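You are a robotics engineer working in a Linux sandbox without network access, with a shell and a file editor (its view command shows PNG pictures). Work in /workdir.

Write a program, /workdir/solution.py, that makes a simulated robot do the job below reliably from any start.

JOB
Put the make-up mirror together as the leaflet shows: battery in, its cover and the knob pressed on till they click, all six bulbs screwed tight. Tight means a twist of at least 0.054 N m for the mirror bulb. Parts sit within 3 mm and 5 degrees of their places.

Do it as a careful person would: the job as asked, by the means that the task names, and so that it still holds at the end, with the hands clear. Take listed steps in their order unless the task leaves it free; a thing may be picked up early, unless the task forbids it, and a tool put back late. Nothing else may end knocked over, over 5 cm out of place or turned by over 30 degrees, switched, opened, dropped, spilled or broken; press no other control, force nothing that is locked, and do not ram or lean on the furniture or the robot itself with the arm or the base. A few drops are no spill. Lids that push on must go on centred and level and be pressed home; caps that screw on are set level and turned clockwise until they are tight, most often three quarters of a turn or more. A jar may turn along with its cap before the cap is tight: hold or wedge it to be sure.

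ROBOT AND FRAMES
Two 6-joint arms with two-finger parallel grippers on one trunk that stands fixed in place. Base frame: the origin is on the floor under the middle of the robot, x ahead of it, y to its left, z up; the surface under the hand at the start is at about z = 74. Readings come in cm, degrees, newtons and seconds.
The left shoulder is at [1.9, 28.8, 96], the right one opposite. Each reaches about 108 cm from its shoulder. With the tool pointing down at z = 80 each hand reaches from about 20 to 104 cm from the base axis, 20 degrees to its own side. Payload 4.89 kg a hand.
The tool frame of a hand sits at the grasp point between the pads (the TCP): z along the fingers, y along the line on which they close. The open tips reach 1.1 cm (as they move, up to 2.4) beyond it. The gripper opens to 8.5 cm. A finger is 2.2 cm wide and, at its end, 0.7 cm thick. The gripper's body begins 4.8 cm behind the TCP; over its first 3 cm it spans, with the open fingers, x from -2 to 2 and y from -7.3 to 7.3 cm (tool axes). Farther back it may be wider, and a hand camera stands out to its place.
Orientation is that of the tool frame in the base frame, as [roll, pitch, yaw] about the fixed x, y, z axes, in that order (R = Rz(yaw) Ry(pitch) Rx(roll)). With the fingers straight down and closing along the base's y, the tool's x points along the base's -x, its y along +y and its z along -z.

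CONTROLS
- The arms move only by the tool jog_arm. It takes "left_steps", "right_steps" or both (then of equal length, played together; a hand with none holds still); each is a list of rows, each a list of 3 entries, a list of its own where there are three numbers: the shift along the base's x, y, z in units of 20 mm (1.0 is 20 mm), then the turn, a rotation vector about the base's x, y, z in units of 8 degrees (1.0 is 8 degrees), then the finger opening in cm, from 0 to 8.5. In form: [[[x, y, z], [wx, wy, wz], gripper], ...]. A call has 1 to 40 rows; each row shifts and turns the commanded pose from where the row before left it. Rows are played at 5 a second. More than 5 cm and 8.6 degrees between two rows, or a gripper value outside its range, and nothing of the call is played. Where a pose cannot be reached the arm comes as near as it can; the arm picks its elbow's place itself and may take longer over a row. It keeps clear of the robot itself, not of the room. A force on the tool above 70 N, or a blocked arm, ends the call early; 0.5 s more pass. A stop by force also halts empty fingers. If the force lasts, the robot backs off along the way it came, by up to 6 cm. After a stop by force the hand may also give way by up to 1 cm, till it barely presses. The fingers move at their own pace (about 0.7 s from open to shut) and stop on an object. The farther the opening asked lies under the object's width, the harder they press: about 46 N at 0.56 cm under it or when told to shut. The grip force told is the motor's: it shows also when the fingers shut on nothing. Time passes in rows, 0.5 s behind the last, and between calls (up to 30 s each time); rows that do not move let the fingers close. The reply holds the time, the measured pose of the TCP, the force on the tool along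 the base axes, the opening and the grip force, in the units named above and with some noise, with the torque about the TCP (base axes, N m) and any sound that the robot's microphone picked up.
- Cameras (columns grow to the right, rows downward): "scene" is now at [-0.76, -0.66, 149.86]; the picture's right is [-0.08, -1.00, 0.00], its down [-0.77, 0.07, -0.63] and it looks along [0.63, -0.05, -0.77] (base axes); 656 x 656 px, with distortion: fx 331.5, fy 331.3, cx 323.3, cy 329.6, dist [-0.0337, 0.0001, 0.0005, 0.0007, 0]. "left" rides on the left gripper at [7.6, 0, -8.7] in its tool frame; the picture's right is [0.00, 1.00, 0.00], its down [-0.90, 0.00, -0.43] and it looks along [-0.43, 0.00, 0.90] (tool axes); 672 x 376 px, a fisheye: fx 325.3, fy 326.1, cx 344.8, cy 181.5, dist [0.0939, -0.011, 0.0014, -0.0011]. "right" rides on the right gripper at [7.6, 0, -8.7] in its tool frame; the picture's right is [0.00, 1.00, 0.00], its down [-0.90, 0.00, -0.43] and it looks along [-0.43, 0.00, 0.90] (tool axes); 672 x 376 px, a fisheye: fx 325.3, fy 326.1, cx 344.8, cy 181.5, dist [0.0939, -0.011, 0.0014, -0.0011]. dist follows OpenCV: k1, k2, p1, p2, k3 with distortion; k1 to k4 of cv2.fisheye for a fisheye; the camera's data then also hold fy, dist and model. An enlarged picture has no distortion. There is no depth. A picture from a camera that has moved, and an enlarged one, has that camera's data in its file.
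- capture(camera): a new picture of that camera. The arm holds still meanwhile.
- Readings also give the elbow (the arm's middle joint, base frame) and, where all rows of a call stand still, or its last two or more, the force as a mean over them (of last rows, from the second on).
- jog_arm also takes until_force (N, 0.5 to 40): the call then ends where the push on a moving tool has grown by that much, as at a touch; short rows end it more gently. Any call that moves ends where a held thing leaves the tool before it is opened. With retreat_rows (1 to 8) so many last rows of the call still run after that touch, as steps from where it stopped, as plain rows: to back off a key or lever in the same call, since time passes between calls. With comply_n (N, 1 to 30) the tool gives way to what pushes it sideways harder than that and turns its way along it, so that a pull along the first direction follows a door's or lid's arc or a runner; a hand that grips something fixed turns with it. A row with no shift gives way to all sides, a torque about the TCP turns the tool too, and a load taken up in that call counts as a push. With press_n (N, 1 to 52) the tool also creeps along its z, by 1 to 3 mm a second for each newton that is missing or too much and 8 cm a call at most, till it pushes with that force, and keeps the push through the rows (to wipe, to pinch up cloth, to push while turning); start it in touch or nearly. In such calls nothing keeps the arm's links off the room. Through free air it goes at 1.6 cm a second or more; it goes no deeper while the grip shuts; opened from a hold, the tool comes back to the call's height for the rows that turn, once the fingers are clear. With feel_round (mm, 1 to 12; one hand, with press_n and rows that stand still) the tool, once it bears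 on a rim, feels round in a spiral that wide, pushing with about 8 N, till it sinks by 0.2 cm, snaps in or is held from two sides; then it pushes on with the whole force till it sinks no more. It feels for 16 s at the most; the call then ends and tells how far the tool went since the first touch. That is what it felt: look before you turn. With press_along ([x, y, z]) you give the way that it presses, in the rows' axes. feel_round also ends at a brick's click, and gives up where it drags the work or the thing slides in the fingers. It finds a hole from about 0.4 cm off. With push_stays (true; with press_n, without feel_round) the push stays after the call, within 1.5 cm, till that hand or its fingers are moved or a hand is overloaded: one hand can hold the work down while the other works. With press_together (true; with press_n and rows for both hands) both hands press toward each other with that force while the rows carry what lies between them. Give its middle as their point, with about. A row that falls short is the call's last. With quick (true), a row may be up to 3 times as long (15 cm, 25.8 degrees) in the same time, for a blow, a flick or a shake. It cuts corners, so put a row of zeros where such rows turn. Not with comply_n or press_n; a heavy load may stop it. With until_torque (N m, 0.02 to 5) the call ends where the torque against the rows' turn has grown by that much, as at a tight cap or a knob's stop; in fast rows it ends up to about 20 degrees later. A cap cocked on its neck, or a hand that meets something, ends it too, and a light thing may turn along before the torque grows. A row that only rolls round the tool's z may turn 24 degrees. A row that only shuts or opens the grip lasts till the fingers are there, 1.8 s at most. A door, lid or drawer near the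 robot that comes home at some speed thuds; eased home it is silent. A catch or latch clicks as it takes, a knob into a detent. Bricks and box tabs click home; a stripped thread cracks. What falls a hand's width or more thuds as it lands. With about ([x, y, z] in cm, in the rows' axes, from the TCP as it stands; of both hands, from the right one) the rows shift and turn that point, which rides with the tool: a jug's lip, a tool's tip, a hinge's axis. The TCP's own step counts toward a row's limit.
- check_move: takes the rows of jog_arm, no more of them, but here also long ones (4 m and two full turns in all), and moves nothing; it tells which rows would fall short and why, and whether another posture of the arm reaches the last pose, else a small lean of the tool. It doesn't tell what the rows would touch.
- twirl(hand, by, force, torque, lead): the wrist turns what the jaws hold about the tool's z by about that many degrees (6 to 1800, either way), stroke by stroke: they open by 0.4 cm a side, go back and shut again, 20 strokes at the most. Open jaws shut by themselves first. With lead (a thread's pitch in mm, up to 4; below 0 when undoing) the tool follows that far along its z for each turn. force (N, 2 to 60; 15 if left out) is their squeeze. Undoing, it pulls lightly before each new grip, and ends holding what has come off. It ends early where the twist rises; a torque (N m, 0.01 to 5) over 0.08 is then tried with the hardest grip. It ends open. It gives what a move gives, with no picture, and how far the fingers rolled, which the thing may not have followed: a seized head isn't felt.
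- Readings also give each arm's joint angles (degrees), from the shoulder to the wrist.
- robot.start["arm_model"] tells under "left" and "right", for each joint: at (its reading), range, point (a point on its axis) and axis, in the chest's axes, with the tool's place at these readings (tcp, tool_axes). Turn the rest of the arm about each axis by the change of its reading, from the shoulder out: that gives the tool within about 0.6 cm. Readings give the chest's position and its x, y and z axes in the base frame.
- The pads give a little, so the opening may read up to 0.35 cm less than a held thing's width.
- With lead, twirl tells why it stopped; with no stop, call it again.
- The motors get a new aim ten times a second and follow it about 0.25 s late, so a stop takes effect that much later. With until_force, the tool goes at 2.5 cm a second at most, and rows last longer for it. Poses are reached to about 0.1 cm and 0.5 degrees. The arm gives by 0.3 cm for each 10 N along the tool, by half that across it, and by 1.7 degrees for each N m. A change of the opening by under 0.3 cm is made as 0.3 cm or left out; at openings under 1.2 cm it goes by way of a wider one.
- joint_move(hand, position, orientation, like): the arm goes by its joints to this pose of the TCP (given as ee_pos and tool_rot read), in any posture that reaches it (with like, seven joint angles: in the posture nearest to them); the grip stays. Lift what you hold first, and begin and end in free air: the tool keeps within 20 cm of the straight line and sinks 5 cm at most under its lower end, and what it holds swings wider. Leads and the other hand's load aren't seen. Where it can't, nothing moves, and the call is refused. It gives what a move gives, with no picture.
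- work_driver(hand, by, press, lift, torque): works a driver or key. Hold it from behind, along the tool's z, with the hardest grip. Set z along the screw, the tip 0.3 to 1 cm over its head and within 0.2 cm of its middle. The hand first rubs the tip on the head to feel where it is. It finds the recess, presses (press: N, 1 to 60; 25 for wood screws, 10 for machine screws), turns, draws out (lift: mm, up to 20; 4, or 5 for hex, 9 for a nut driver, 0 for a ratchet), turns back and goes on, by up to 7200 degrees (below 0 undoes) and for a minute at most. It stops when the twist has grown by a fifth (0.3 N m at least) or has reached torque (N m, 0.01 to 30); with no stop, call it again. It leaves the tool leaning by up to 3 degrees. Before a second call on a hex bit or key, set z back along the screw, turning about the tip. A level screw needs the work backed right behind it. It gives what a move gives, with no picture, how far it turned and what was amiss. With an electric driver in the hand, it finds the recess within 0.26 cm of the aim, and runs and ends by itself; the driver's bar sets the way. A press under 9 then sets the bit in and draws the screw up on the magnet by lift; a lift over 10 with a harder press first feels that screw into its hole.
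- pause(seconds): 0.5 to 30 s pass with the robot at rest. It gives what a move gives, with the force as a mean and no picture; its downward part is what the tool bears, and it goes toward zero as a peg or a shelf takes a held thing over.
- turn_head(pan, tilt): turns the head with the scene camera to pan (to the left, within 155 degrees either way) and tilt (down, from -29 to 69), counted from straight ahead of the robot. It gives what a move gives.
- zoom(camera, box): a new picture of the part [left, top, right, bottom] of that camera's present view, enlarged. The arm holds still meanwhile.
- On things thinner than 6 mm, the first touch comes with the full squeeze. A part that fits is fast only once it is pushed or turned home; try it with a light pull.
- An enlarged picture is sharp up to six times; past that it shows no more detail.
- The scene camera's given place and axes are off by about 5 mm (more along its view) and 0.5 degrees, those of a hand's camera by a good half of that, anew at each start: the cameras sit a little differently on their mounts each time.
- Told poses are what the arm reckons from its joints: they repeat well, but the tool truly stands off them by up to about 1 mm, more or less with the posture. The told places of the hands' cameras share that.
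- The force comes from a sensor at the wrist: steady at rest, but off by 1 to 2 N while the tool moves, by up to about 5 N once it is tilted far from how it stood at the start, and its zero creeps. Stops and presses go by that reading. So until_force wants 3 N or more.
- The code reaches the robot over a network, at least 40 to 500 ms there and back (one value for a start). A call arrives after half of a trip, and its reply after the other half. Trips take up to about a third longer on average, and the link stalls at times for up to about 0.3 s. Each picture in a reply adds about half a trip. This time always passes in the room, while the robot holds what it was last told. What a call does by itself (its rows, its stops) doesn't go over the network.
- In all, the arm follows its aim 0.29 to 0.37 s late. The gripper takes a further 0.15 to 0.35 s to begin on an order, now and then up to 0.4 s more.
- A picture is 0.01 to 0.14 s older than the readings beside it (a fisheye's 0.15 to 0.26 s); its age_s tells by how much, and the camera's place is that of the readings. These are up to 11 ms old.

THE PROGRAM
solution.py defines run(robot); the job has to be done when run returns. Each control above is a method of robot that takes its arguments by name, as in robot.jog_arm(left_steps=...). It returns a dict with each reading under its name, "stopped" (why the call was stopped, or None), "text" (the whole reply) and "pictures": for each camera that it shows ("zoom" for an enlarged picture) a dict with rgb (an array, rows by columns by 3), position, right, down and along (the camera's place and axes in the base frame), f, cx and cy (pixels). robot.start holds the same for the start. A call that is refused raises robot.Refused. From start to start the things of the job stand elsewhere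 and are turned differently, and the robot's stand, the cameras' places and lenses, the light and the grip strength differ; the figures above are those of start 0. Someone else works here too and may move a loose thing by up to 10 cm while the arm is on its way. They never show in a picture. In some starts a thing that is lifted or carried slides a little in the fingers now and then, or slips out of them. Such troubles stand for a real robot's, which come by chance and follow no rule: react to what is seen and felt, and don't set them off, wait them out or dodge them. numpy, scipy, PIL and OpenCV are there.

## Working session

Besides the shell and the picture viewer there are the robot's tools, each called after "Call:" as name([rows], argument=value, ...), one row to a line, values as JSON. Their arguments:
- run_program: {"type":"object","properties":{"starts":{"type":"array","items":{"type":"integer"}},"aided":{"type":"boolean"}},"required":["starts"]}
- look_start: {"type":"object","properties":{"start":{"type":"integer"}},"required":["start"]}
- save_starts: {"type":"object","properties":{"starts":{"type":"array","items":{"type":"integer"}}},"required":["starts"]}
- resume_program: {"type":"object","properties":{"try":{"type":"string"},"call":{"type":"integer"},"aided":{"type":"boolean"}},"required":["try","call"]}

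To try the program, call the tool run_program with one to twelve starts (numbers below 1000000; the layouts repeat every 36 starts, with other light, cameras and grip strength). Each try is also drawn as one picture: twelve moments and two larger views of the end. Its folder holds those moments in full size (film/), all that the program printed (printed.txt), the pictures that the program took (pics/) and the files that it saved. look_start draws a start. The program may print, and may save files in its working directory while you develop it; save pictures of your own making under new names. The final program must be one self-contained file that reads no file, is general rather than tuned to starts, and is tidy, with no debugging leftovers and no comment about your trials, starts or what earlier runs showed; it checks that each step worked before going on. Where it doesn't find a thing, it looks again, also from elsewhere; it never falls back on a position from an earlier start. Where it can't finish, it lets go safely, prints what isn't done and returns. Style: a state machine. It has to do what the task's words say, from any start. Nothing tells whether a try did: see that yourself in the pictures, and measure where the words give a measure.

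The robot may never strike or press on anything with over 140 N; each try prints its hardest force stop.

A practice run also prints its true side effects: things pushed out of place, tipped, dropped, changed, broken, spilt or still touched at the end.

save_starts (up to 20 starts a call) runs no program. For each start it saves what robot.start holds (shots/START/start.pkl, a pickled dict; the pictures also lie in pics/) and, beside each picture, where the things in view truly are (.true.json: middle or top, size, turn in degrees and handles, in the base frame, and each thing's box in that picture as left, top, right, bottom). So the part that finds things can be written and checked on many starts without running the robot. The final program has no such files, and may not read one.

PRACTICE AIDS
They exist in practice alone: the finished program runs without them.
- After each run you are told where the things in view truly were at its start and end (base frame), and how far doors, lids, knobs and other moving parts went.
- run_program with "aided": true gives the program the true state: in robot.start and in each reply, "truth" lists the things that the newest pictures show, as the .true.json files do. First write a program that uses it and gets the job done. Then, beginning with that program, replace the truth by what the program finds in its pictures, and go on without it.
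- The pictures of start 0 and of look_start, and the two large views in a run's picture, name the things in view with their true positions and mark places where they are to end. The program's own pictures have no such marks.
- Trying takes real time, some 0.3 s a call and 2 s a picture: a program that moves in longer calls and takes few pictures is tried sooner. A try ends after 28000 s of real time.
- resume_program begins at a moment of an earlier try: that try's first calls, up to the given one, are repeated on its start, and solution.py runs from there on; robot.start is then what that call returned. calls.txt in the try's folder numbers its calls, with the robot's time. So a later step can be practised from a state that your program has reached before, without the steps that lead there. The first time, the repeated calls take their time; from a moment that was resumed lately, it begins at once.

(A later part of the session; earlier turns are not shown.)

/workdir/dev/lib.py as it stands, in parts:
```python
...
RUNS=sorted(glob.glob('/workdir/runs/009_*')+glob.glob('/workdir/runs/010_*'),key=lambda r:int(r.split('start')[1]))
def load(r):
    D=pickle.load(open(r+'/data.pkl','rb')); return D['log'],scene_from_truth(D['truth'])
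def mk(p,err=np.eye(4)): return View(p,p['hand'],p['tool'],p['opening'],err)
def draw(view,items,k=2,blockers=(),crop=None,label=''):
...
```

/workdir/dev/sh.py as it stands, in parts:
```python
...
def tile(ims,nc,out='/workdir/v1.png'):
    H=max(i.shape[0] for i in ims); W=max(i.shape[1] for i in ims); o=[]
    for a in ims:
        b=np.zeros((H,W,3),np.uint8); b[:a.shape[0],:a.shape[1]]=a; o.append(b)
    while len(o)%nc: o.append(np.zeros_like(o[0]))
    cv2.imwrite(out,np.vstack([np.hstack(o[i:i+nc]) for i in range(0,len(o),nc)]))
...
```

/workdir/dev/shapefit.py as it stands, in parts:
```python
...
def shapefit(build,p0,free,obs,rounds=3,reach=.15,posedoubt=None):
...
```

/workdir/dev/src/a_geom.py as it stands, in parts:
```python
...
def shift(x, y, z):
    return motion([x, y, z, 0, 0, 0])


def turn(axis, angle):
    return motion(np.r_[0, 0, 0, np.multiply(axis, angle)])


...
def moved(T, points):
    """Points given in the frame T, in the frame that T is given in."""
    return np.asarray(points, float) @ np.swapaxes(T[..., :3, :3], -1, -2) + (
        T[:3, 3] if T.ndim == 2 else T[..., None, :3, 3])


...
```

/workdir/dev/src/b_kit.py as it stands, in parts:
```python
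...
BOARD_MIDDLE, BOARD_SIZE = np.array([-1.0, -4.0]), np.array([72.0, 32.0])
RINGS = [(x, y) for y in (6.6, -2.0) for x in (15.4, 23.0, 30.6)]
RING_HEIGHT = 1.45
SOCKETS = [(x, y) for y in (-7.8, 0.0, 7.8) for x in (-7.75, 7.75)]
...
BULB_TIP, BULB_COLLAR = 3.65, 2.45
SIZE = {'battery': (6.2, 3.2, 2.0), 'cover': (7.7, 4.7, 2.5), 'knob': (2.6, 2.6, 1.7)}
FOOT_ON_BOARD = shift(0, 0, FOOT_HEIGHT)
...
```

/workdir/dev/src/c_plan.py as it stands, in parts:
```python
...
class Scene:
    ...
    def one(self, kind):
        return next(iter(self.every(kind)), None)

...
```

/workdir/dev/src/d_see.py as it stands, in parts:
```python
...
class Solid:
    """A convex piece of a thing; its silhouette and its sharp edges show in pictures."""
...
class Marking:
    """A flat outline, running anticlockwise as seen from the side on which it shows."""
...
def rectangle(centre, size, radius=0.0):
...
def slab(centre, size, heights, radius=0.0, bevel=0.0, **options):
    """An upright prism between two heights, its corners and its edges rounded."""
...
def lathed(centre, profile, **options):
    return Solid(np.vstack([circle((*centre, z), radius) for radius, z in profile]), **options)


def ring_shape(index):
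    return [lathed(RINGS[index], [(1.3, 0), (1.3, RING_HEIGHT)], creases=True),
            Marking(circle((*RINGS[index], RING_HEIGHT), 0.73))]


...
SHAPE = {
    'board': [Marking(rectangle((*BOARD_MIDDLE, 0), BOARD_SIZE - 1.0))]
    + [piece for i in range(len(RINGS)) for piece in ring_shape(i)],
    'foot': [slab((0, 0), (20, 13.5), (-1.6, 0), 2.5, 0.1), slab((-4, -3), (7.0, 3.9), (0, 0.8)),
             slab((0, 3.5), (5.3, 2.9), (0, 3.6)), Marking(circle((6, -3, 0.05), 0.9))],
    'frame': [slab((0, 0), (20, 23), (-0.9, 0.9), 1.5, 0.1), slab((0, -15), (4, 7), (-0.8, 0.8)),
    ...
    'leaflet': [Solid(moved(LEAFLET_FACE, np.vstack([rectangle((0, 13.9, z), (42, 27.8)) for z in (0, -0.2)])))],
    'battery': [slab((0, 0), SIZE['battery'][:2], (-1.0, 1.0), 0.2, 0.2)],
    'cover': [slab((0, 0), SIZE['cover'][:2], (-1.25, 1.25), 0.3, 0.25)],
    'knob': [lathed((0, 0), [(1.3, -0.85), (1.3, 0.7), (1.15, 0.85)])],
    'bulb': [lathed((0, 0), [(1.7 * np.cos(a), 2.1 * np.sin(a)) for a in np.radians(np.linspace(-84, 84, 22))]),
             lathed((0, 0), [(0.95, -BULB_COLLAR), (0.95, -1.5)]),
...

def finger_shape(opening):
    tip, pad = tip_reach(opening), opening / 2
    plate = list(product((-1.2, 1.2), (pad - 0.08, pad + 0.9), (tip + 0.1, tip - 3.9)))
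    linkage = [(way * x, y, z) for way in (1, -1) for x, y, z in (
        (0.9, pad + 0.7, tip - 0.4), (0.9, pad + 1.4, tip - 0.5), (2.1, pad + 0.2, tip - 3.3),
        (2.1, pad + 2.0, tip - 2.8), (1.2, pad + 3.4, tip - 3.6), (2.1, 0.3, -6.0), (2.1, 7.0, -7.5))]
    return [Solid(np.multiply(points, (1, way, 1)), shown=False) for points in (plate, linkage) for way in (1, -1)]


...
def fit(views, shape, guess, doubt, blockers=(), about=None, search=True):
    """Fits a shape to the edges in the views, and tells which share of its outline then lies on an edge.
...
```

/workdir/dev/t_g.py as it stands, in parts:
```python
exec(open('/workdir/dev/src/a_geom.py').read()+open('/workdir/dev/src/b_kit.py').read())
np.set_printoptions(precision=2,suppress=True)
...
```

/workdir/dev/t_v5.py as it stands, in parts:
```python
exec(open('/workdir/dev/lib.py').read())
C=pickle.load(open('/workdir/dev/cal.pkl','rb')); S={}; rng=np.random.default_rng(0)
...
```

View /workdir/start0/pics/000_scene.png

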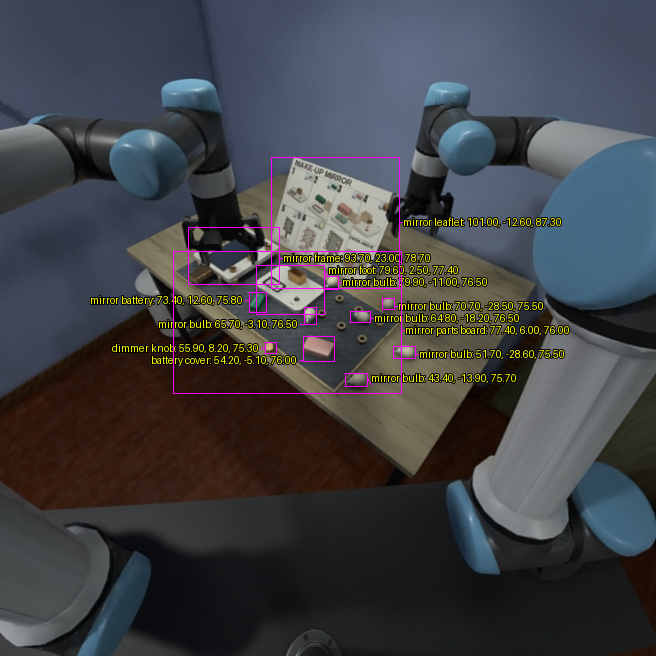

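```bash
cd /workdir; cat dev/sh.py; cat > dev/t_a.py <<'E'
exec(open('/workdir/dev/lib.py').read())
ims=[]
for r in RUNS:
    L,sc=load(r)
    for p in L:
        if p['tag']=='park': 
            a=p['rgb'][:,:,::-1].copy(); cv2.putText(a,r.split('start')[1]+p['hand'],(4,16),0,.5,(0,255,255),1); ims.append(a)
tile(ims[:12],3)
E
python dev/t_a.py
```

```text
import sys,pickle,cv2,numpy as np
def tile(ims,nc,out='/workdir/v1.png'):
    H=max(i.shape[0] for i in ims); W=max(i.shape[1] for i in ims); o=[]
    for a in ims:
        b=np.zeros((H,W,3),np.uint8); b[:a.shape[0],:a.shape[1]]=a; o.append(b)
    while len(o)%nc: o.append(np.zeros_like(o[0]))
    cv2.imwrite(out,np.vstack([np.hstack(o[i:i+nc]) for i in range(0,len(o),nc)]))
def small(rgb,S,label=''):
    a=np.ascontiguousarray(rgb[:,:,::-1]); k=S/max(a.shape[:2]); a=cv2.resize(a,None,fx=k,fy=k,interpolation=cv2.INTER_AREA)
    cv2.putText(a,label,(4,16),0,.5,(0,255,255),1); return a
if __name__=='__main__':
    ims=[]
    for r in sys.argv[1].split(','):
        L=pickle.load(open('runs/%s/data.pkl'%r,'rb'))['log']
        ims+=[small(p['rgb'],int(sys.argv[4]),'%d %s'%(i,p['tag'])) for i,p in enumerate(L) if eval(sys.argv[2],dict(i=i,tag=p['tag']))]
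    tile(ims,int(sys.argv[3]))
```

View /workdir/v1.png

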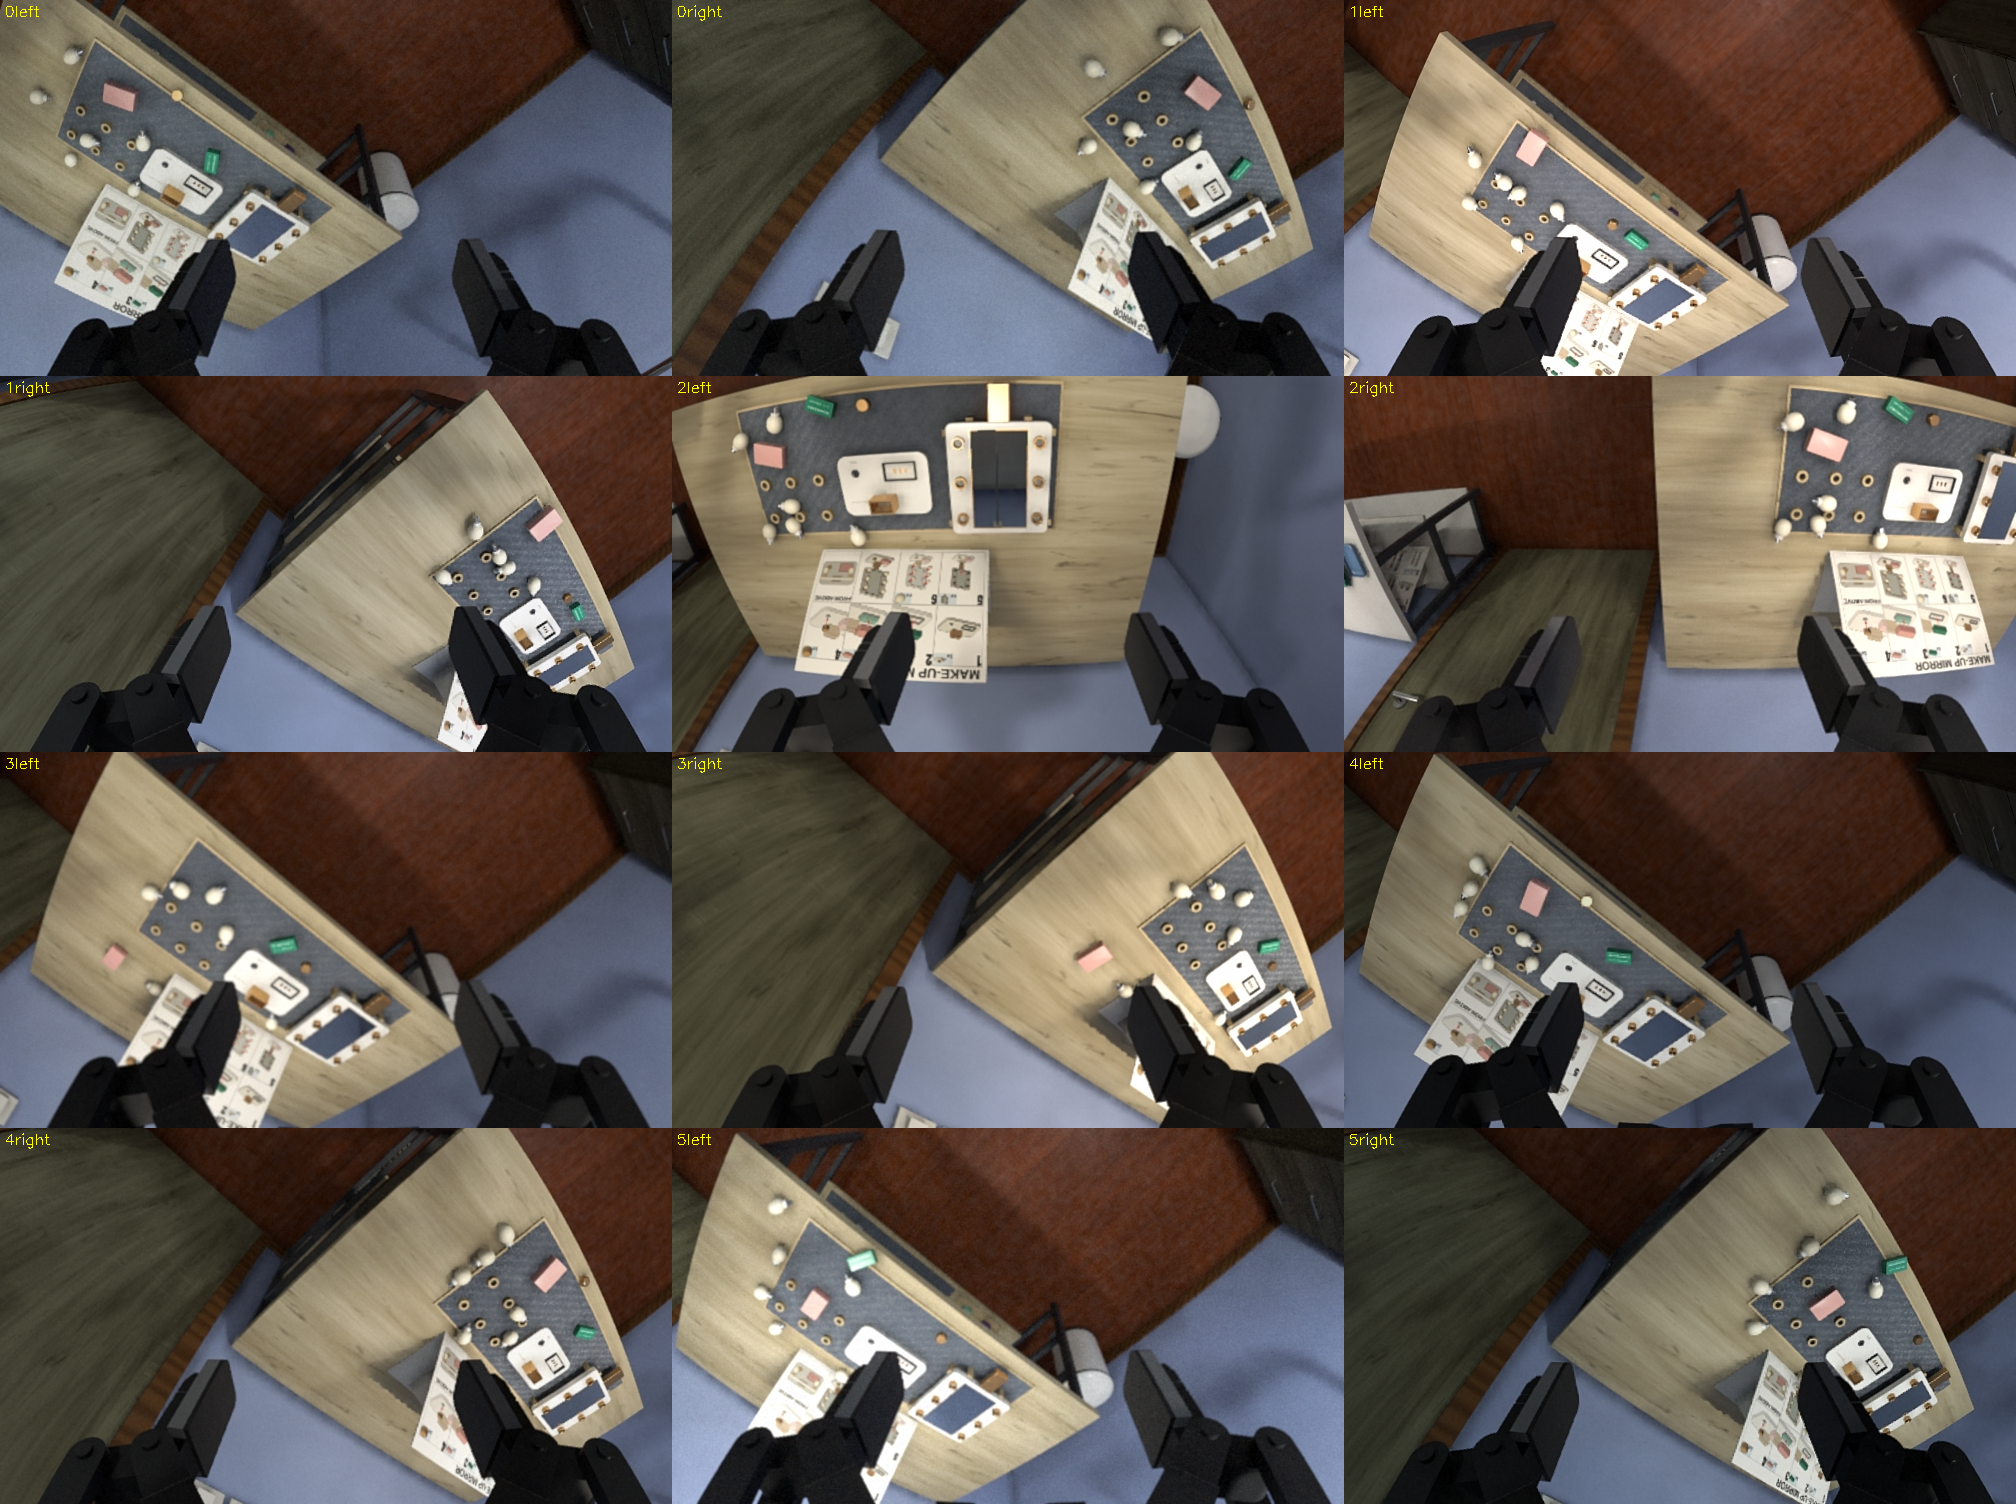

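```bash
cd /workdir; cat > dev/t_a.py <<'E'
exec(open('/workdir/dev/lib.py').read())
ims=[]
for r in RUNS:
    L,sc=load(r)
    for p in L:
        if p['tag'] in ('kit','surveyL','surveyR') and p['hand']=='left': 
            a=p['rgb'][:,:,::-1].copy(); cv2.putText(a,r.split('start')[1]+p['tag'],(4,16),0,.5,(0,255,255),1); ims.append(a)
tile(ims[6:18],3)
E
python dev/t_a.py
```

```text
(no output)
```

View /workdir/v1.png

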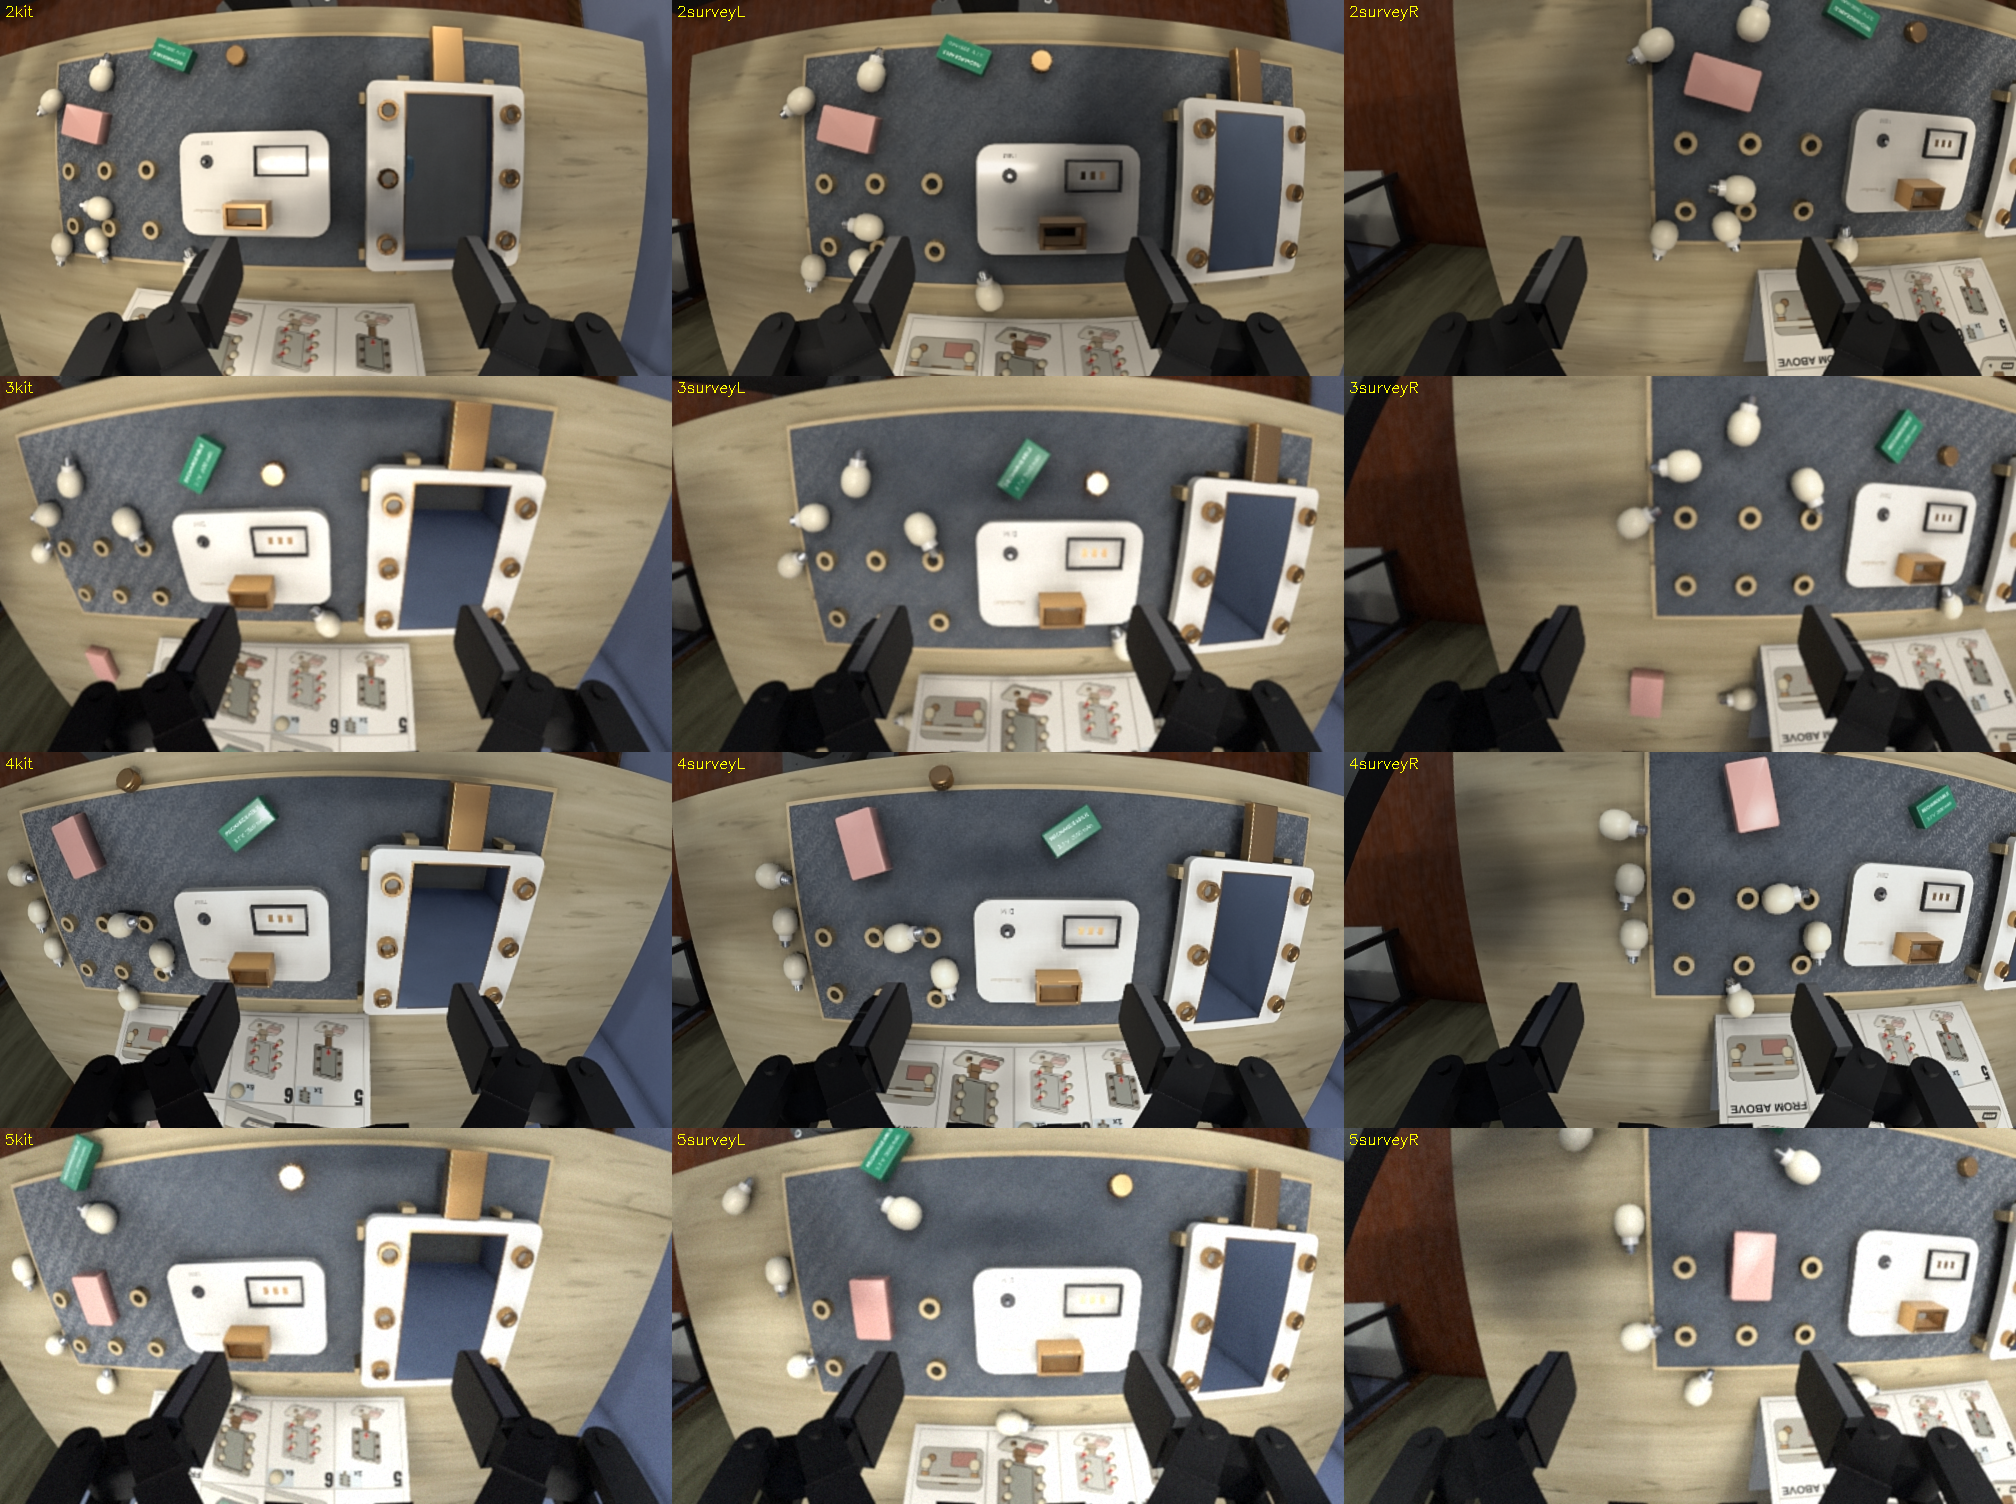

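```bash
cd /workdir; python - <<'E'
import re
p='dev/src/b_kit.py'; s=open(p).read()
s=s.replace("RINGS = [(x, y) for y in (6.6, -2.0) for x in (15.4, 23.0, 30.6)]","RINGS = [(x, y) for y in (6.5, -2.0) for x in (15.5, 23.0, 30.5)]").replace("RING_HEIGHT = 1.45","RING_HEIGHT = 1.4")
s=s.replace("'cover': (7.7, 4.7, 2.5)","'cover': (7.75, 4.7, 2.5)")
open(p,'w').write(s)
p='dev/src/d_see.py'; s=open(p).read()
s=s.replace("RING_HEIGHT), 0.73))","RING_HEIGHT), 0.7))").replace("BOARD_SIZE - 1.0))","BOARD_SIZE - 1.18))")
s=s.replace("(-1.6, 0), 2.5, 0.1), slab((-4, -3), (7.0, 3.9), (0, 0.8))","(-1.6, 0), 2.25, 0.1), slab((-4, -3), (6.9, 3.9), (0, 0.75))").replace("slab((0, 3.5), (5.3, 2.9), (0, 3.6))","slab((0, 3.5), (5.3, 3.0), (0, 3.6))")
s=s.replace("(-1.0, 1.0), 0.2, 0.2)]","(-1.0, 1.0), 0.22, 0.22)]").replace("(-1.25, 1.25), 0.3, 0.25)]","(-1.25, 1.25), 0.38, 0.2)]").replace("[(1.3, -0.85), (1.3, 0.7), (1.15, 0.85)]","[(1.32, -0.85), (1.32, 0.58), (1.17, 0.85)]")
open(p,'w').write(s)
E
cat > dev/t_v6.py <<'E'
exec(open('/workdir/dev/lib.py').read()); exec(open('/workdir/dev/shapefit.py').read())
C=pickle.load(open('/workdir/dev/cal.pkl','rb'))
zs=[-1.45,-1.05,-.55,0,.65,1.1,1.45,1.8]
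def bulb(p): return [lathed((0,0),[(p['r%d'%i],z) for i,z in enumerate(zs)]+[(.3,p['e'])]),lathed((0,0),[(p['rc'],-p['c']),(p['rc'],-1.4)]),lathed((0,0),[(p['t0'],-p['t']),(p['t1'],p['ch']-p['t']),(p['t1'],-p['c'])])]
P=dict(zip(['r%d'%i for i in range(8)],[.96,1.45,1.7,1.7,1.7,1.5,1.3,.7]),e=1.87,rc=.96,c=2.45,t=3.65,t0=.42,t1=.64,ch=.22)
obs=[]
for r in RUNS:
    L,sc=load(r)
    for p in L:
        if p['tag']=='pre bulb':
            v=mk(p,C[r,p['hand']][0]); best=None
            for fl in (0,180):
                g=p['pose']@shift(0,0,-.9)@turn(X,fl)@shift(0,0,.9)
                T,q=fit([v],bulb(P),g,(.3,.3,0.05,5,5,5))
                if best is None or q>best[1]: best=(T,q)
            if best[1]>.55: obs.append([v,best[0],[]])
print(len(obs))
P=shapefit(bulb,P,[k for k in P if k!='t'],obs,posedoubt=(.2,.2,.03,1,1,2),rounds=4)
tile([draw(v,[(bulb(P),T)],2,crop=640) for v,T,_ in obs[:30:5]],3)
E
python dev/t_v6.py
```

```text
24
med res 0.011 {'r0': 0.75, 'r1': 1.54, 'r2': 1.7, 'r3': 1.74, 'r4': 1.68, 'r5': 1.53, 'r6': 1.33, 'r7': 0.88, 'e': 2.01, 'rc': 0.95, 'c': 2.45, 't0': 0.43, 't1': 0.65, 'ch': 0.23}
```

View /workdir/v1.png

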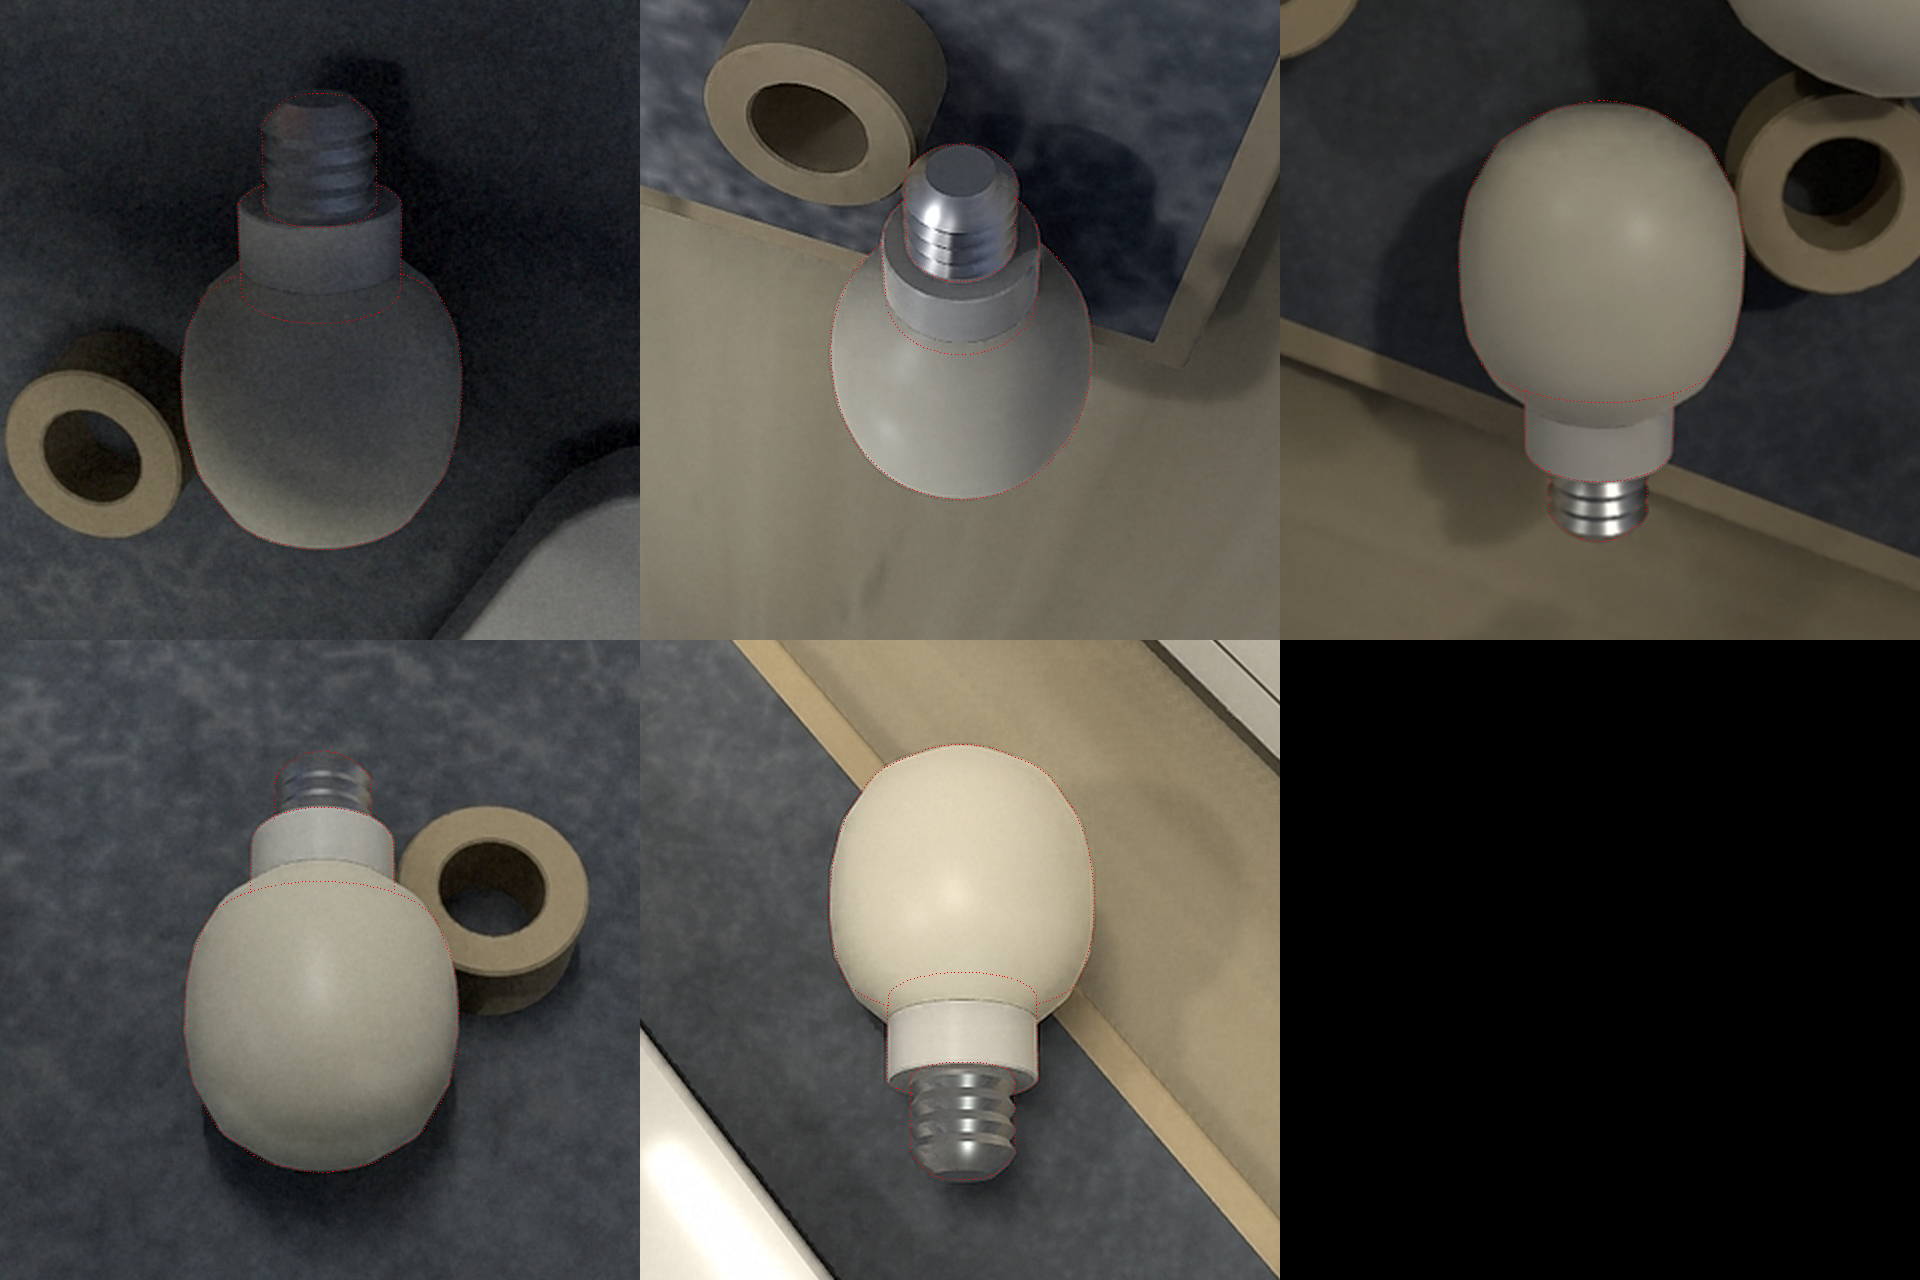

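```bash
cd /workdir; cat > dev/t_v6.py <<'E'
exec(open('/workdir/dev/lib.py').read()); exec(open('/workdir/dev/shapefit.py').read())
C=pickle.load(open('/workdir/dev/cal.pkl','rb'))
zs=[-1.1,-.55,0,.65,1.1,1.45,1.8]
def bulb(p): return [lathed((0,0),[(.95,p['j'])]+[(p['r%d'%i],z) for i,z in enumerate(zs)]+[(.3,p['e'])]),lathed((0,0),[(p['rc'],-p['c']),(p['rc'],-1.4)]),lathed((0,0),[(p['t0'],-p['t']),(p['t1'],p['ch']-p['t']),(p['t1'],-p['c'])])]
P=dict(zip(['r%d'%i for i in range(7)],[1.5,1.7,1.73,1.68,1.53,1.33,.88]),j=-1.65,e=2,rc=.95,c=2.45,t=3.65,t0=.43,t1=.65,ch=.23)
obs=[]
for r in RUNS:
    L,sc=load(r)
    for p in L:
        if p['tag']=='pre bulb':
            v=mk(p,C[r,p['hand']][0]); best=None
            for fl in (0,180):
                g=p['pose']@shift(0,0,-.9)@turn(X,fl)@shift(0,0,.9)
                T,q=fit([v],bulb(P),g,(.3,.3,0.05,5,5,5))
                if best is None or q>best[1]: best=(T,q)
            if best[1]>.55: obs.append([v,best[0],[]])
print(len(obs))
P=shapefit(bulb,P,[k for k in P if k!='t'],obs,posedoubt=(.2,.2,.03,1,1,2),rounds=4)
ims=[draw(v,[(bulb(P),T)],2,crop=640) for v,T,_ in obs[:30:10]]
for r in RUNS[:3]:
    L,sc=load(r)
    for p in L:
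        if p['tag']=='pre frame':
            v=mk(p,C[r,p['hand']][0]); T,q=fit([v],SHAPE['frame'],sc.one('frame').pose,(.3,.3,0,0,0,1)); ims.append(draw(v,[(SHAPE['frame'],T)],1))
tile(ims,3)
E
python dev/t_v6.py
```

```text
43
med res 0.011 {'r0': 1.51, 'r1': 1.7, 'r2': 1.74, 'r3': 1.69, 'r4': 1.54, 'r5': 1.35, 'r6': 0.95, 'j': -1.65, 'e': 2.05, 'rc': 0.95, 'c': 2.43, 't0': 0.4, 't1': 0.65, 'ch': 0.24}
```

View /workdir/v1.png

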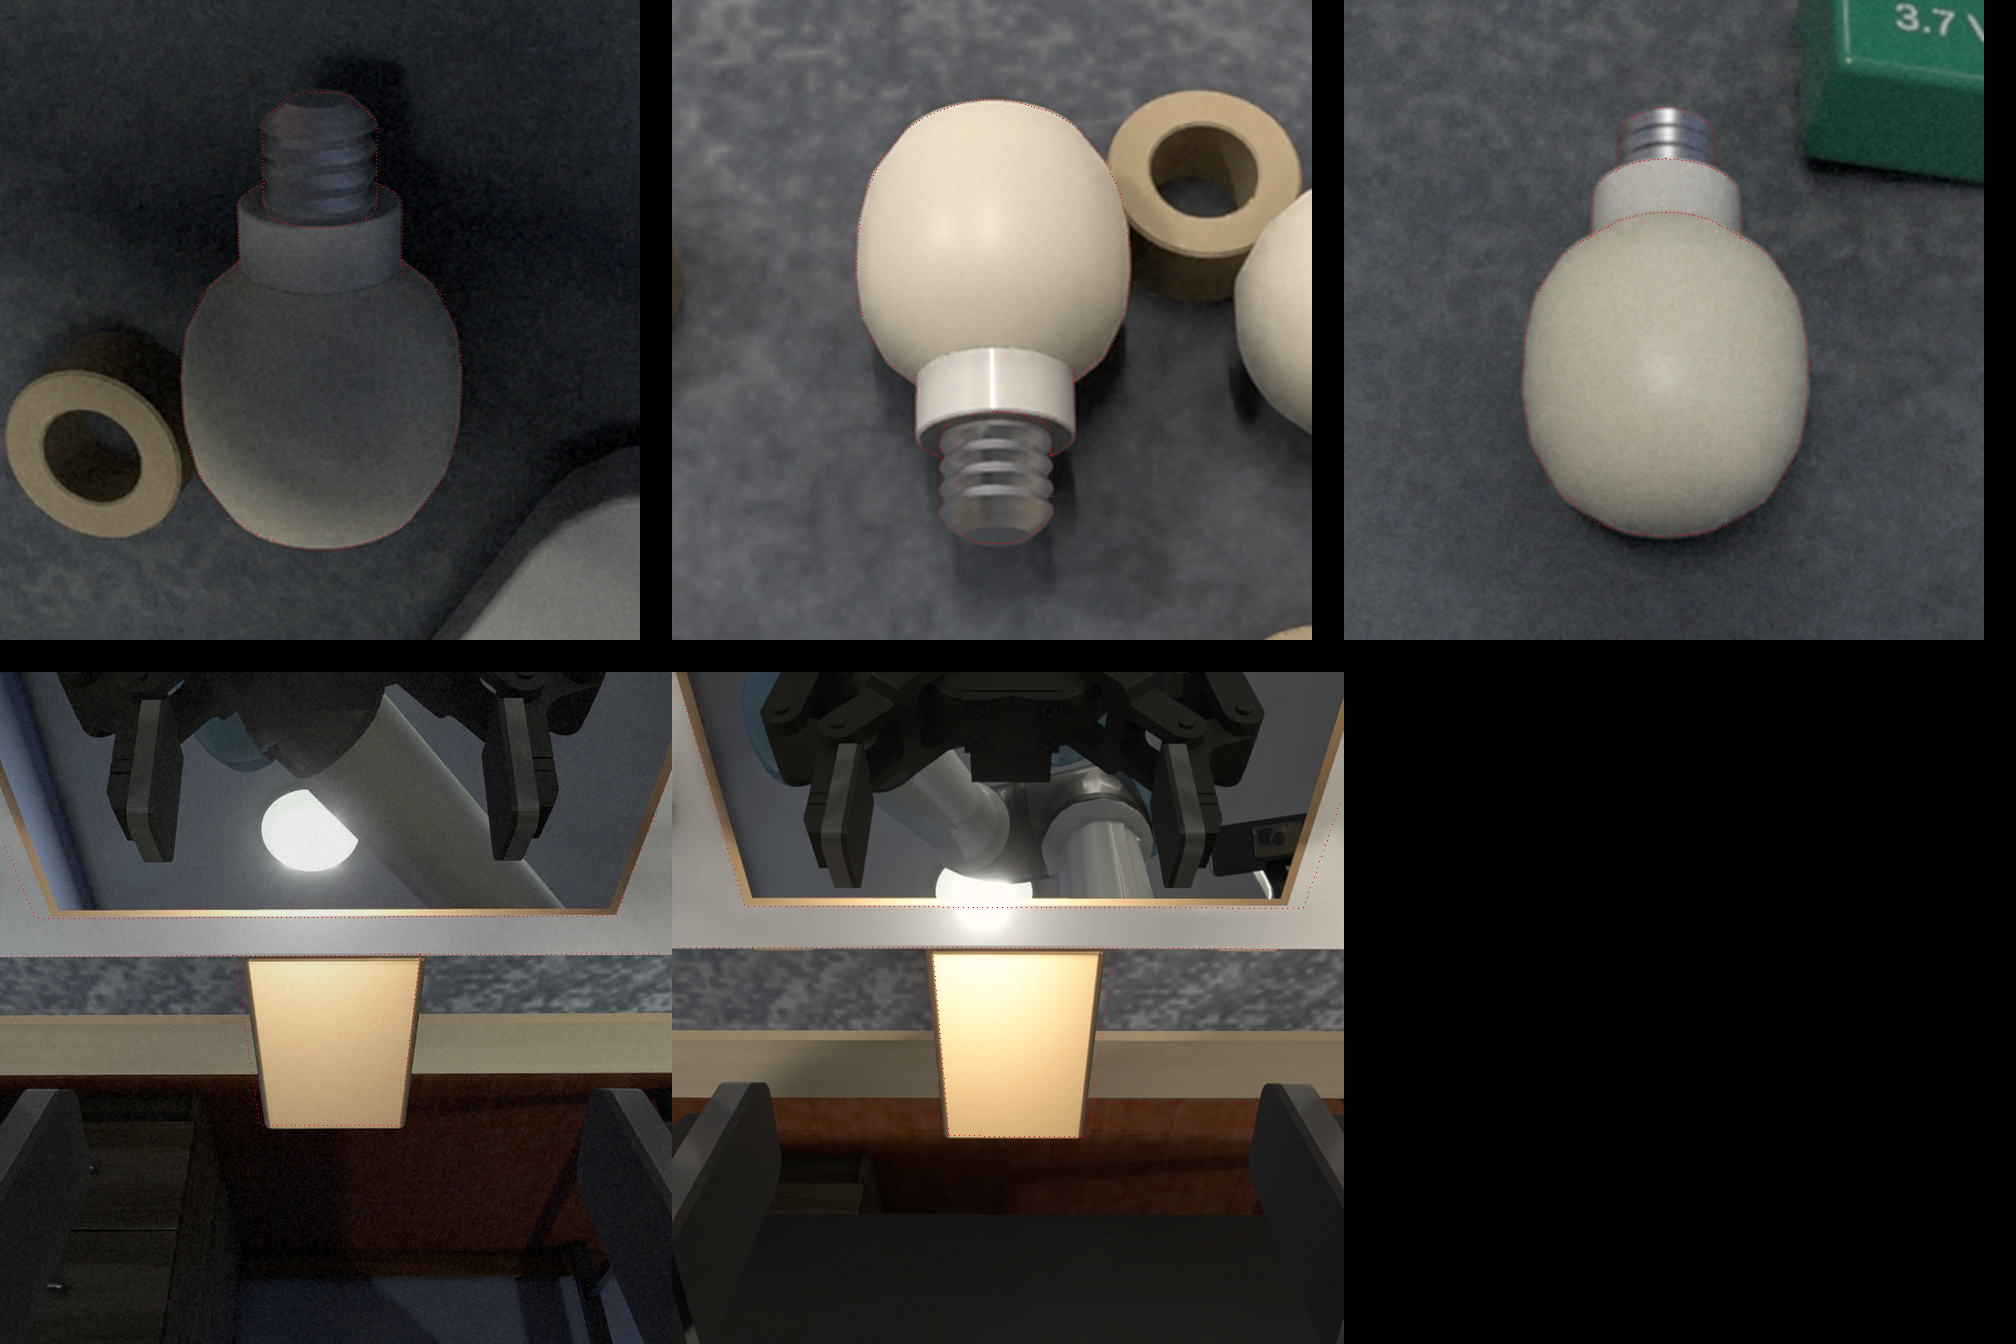

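```bash
cd /workdir; python - <<'E'
p='dev/src/d_see.py'; s=open(p).read()
a=s.index("    'bulb': [lathed"); b=s.index("}\n\n\ndef finger_shape")
s=s[:a]+"""    'bulb': [lathed((0, 0), [(0.95, -1.65), (1.51, -1.1), (1.7, -0.55), (1.73, 0), (1.69, 0.65), (1.54, 1.1),
                             (1.35, 1.45), (0.95, 1.8), (0.3, 2.05)]),
             lathed((0, 0), [(0.95, -BULB_COLLAR), (0.95, -1.4)]),
             lathed((0, 0), [(0.41, -BULB_TIP), (0.65, 0.24 - BULB_TIP), (0.65, -BULB_COLLAR)])],
"""+s[b:]
open(p,'w').write(s)
E
cat > dev/t_v7.py <<'E'
exec(open('/workdir/dev/lib.py').read()); exec(open('/workdir/dev/shapefit.py').read())
C=pickle.load(open('/workdir/dev/cal.pkl','rb'))
def frame(p): return [slab((0,0),(p['w'],p['h']),(p['z0'],p['z1']),p['r'],.1),slab((0,-11.5-p['sl']/2),(p['sw'],p['sl']),(p['s0'],p['s1']),.1,.1),Marking(rectangle((0,p['gy'],p['z1']+.05),(p['gw'],p['gh'])))]+[lathed((x,y+p['oy']),[(p['sr'],.9),(p['sr'],p['sh']-.1),(p['sr']-.1,p['sh'])]) for x in(-p['sx'],p['sx']) for y in (-p['sy'],0,p['sy'])]
P=dict(w=20,h=23,z0=-.9,z1=.9,r=1.2,sl=7,sw=3.8,s0=-.8,s1=.8,gy=0,gw=11.2,gh=20.3,oy=0,sr=1.17,sh=2.1,sx=7.6,sy=7.8)
obs=[];ims=[]
def leaf(p): return [Solid(moved(shift(0,p['y'],0)@turn(X,p['a']),np.vstack([rectangle((0,p['h']/2,z),(p['w'],p['h'])) for z in (0,-.2)])))]
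LP=dict(y=-9.65,a=72,h=28,w=42)
for r in RUNS:
    L,sc=load(r)
    for p in L:
        v=mk(p,C[r,p['hand']][0])
        if p['tag'] in('pre frame','kit','surveyL') or (p['tag']=='cal' and p['hand']=='left'):
            T,q=fit([v],frame(P),sc.one('frame').pose,(.15,.15,0,0,0,.5))
            if q>.5: obs.append([v,T,[]])
        if p['tag']=='park' and len(ims)<6 and p['hand']=='left': ims.append(draw(v,[(leaf(LP),sc.one('leaflet').pose),(SHAPE['leaflet'],sc.one('leaflet').pose)],2,crop=500))
print(len(obs))
P=shapefit(frame,P,[k for k in P if k not in('z0','s0')],obs,posedoubt=(.1,.1,.03,0,0,.3),rounds=3,reach=.12)
tile(ims,3)
print([t for t in pickle.load(open(RUNS[0]+'/data.pkl','rb'))['truth'] if 'leaf' in t['name'] or 'frame' in t['name']])
E
python dev/t_v7.py
```

```text
62
med res 0.021 {'w': 19.92, 'h': 22.97, 'z1': 0.92, 'r': 1.18, 'sl': 6.92, 'sw': 3.69, 's1': 0.95, 'gy': -0.0, 'gw': 11.19, 'gh': 20.37, 'oy': 0.01, 'sr': 1.15, 'sh': 2.24, 'sx': 7.59, 'sy': 7.81}
[{'name': 'mirror leaflet', 'centre': [101.0, -12.6, 87.3], 'size': [42.0, 19.3, 26.5], 'yaw': -133.0, 'tilt': 0, 'foot_top_z': [74.0, 100.5]}, {'name': 'mirror frame', 'centre': [93.7, 23.0, 78.7], 'size': [20.0, 30.0, 3.0], 'yaw': -135.0, 'tilt': 0, 'foot_top_z': [77.2, 80.2]}]
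```

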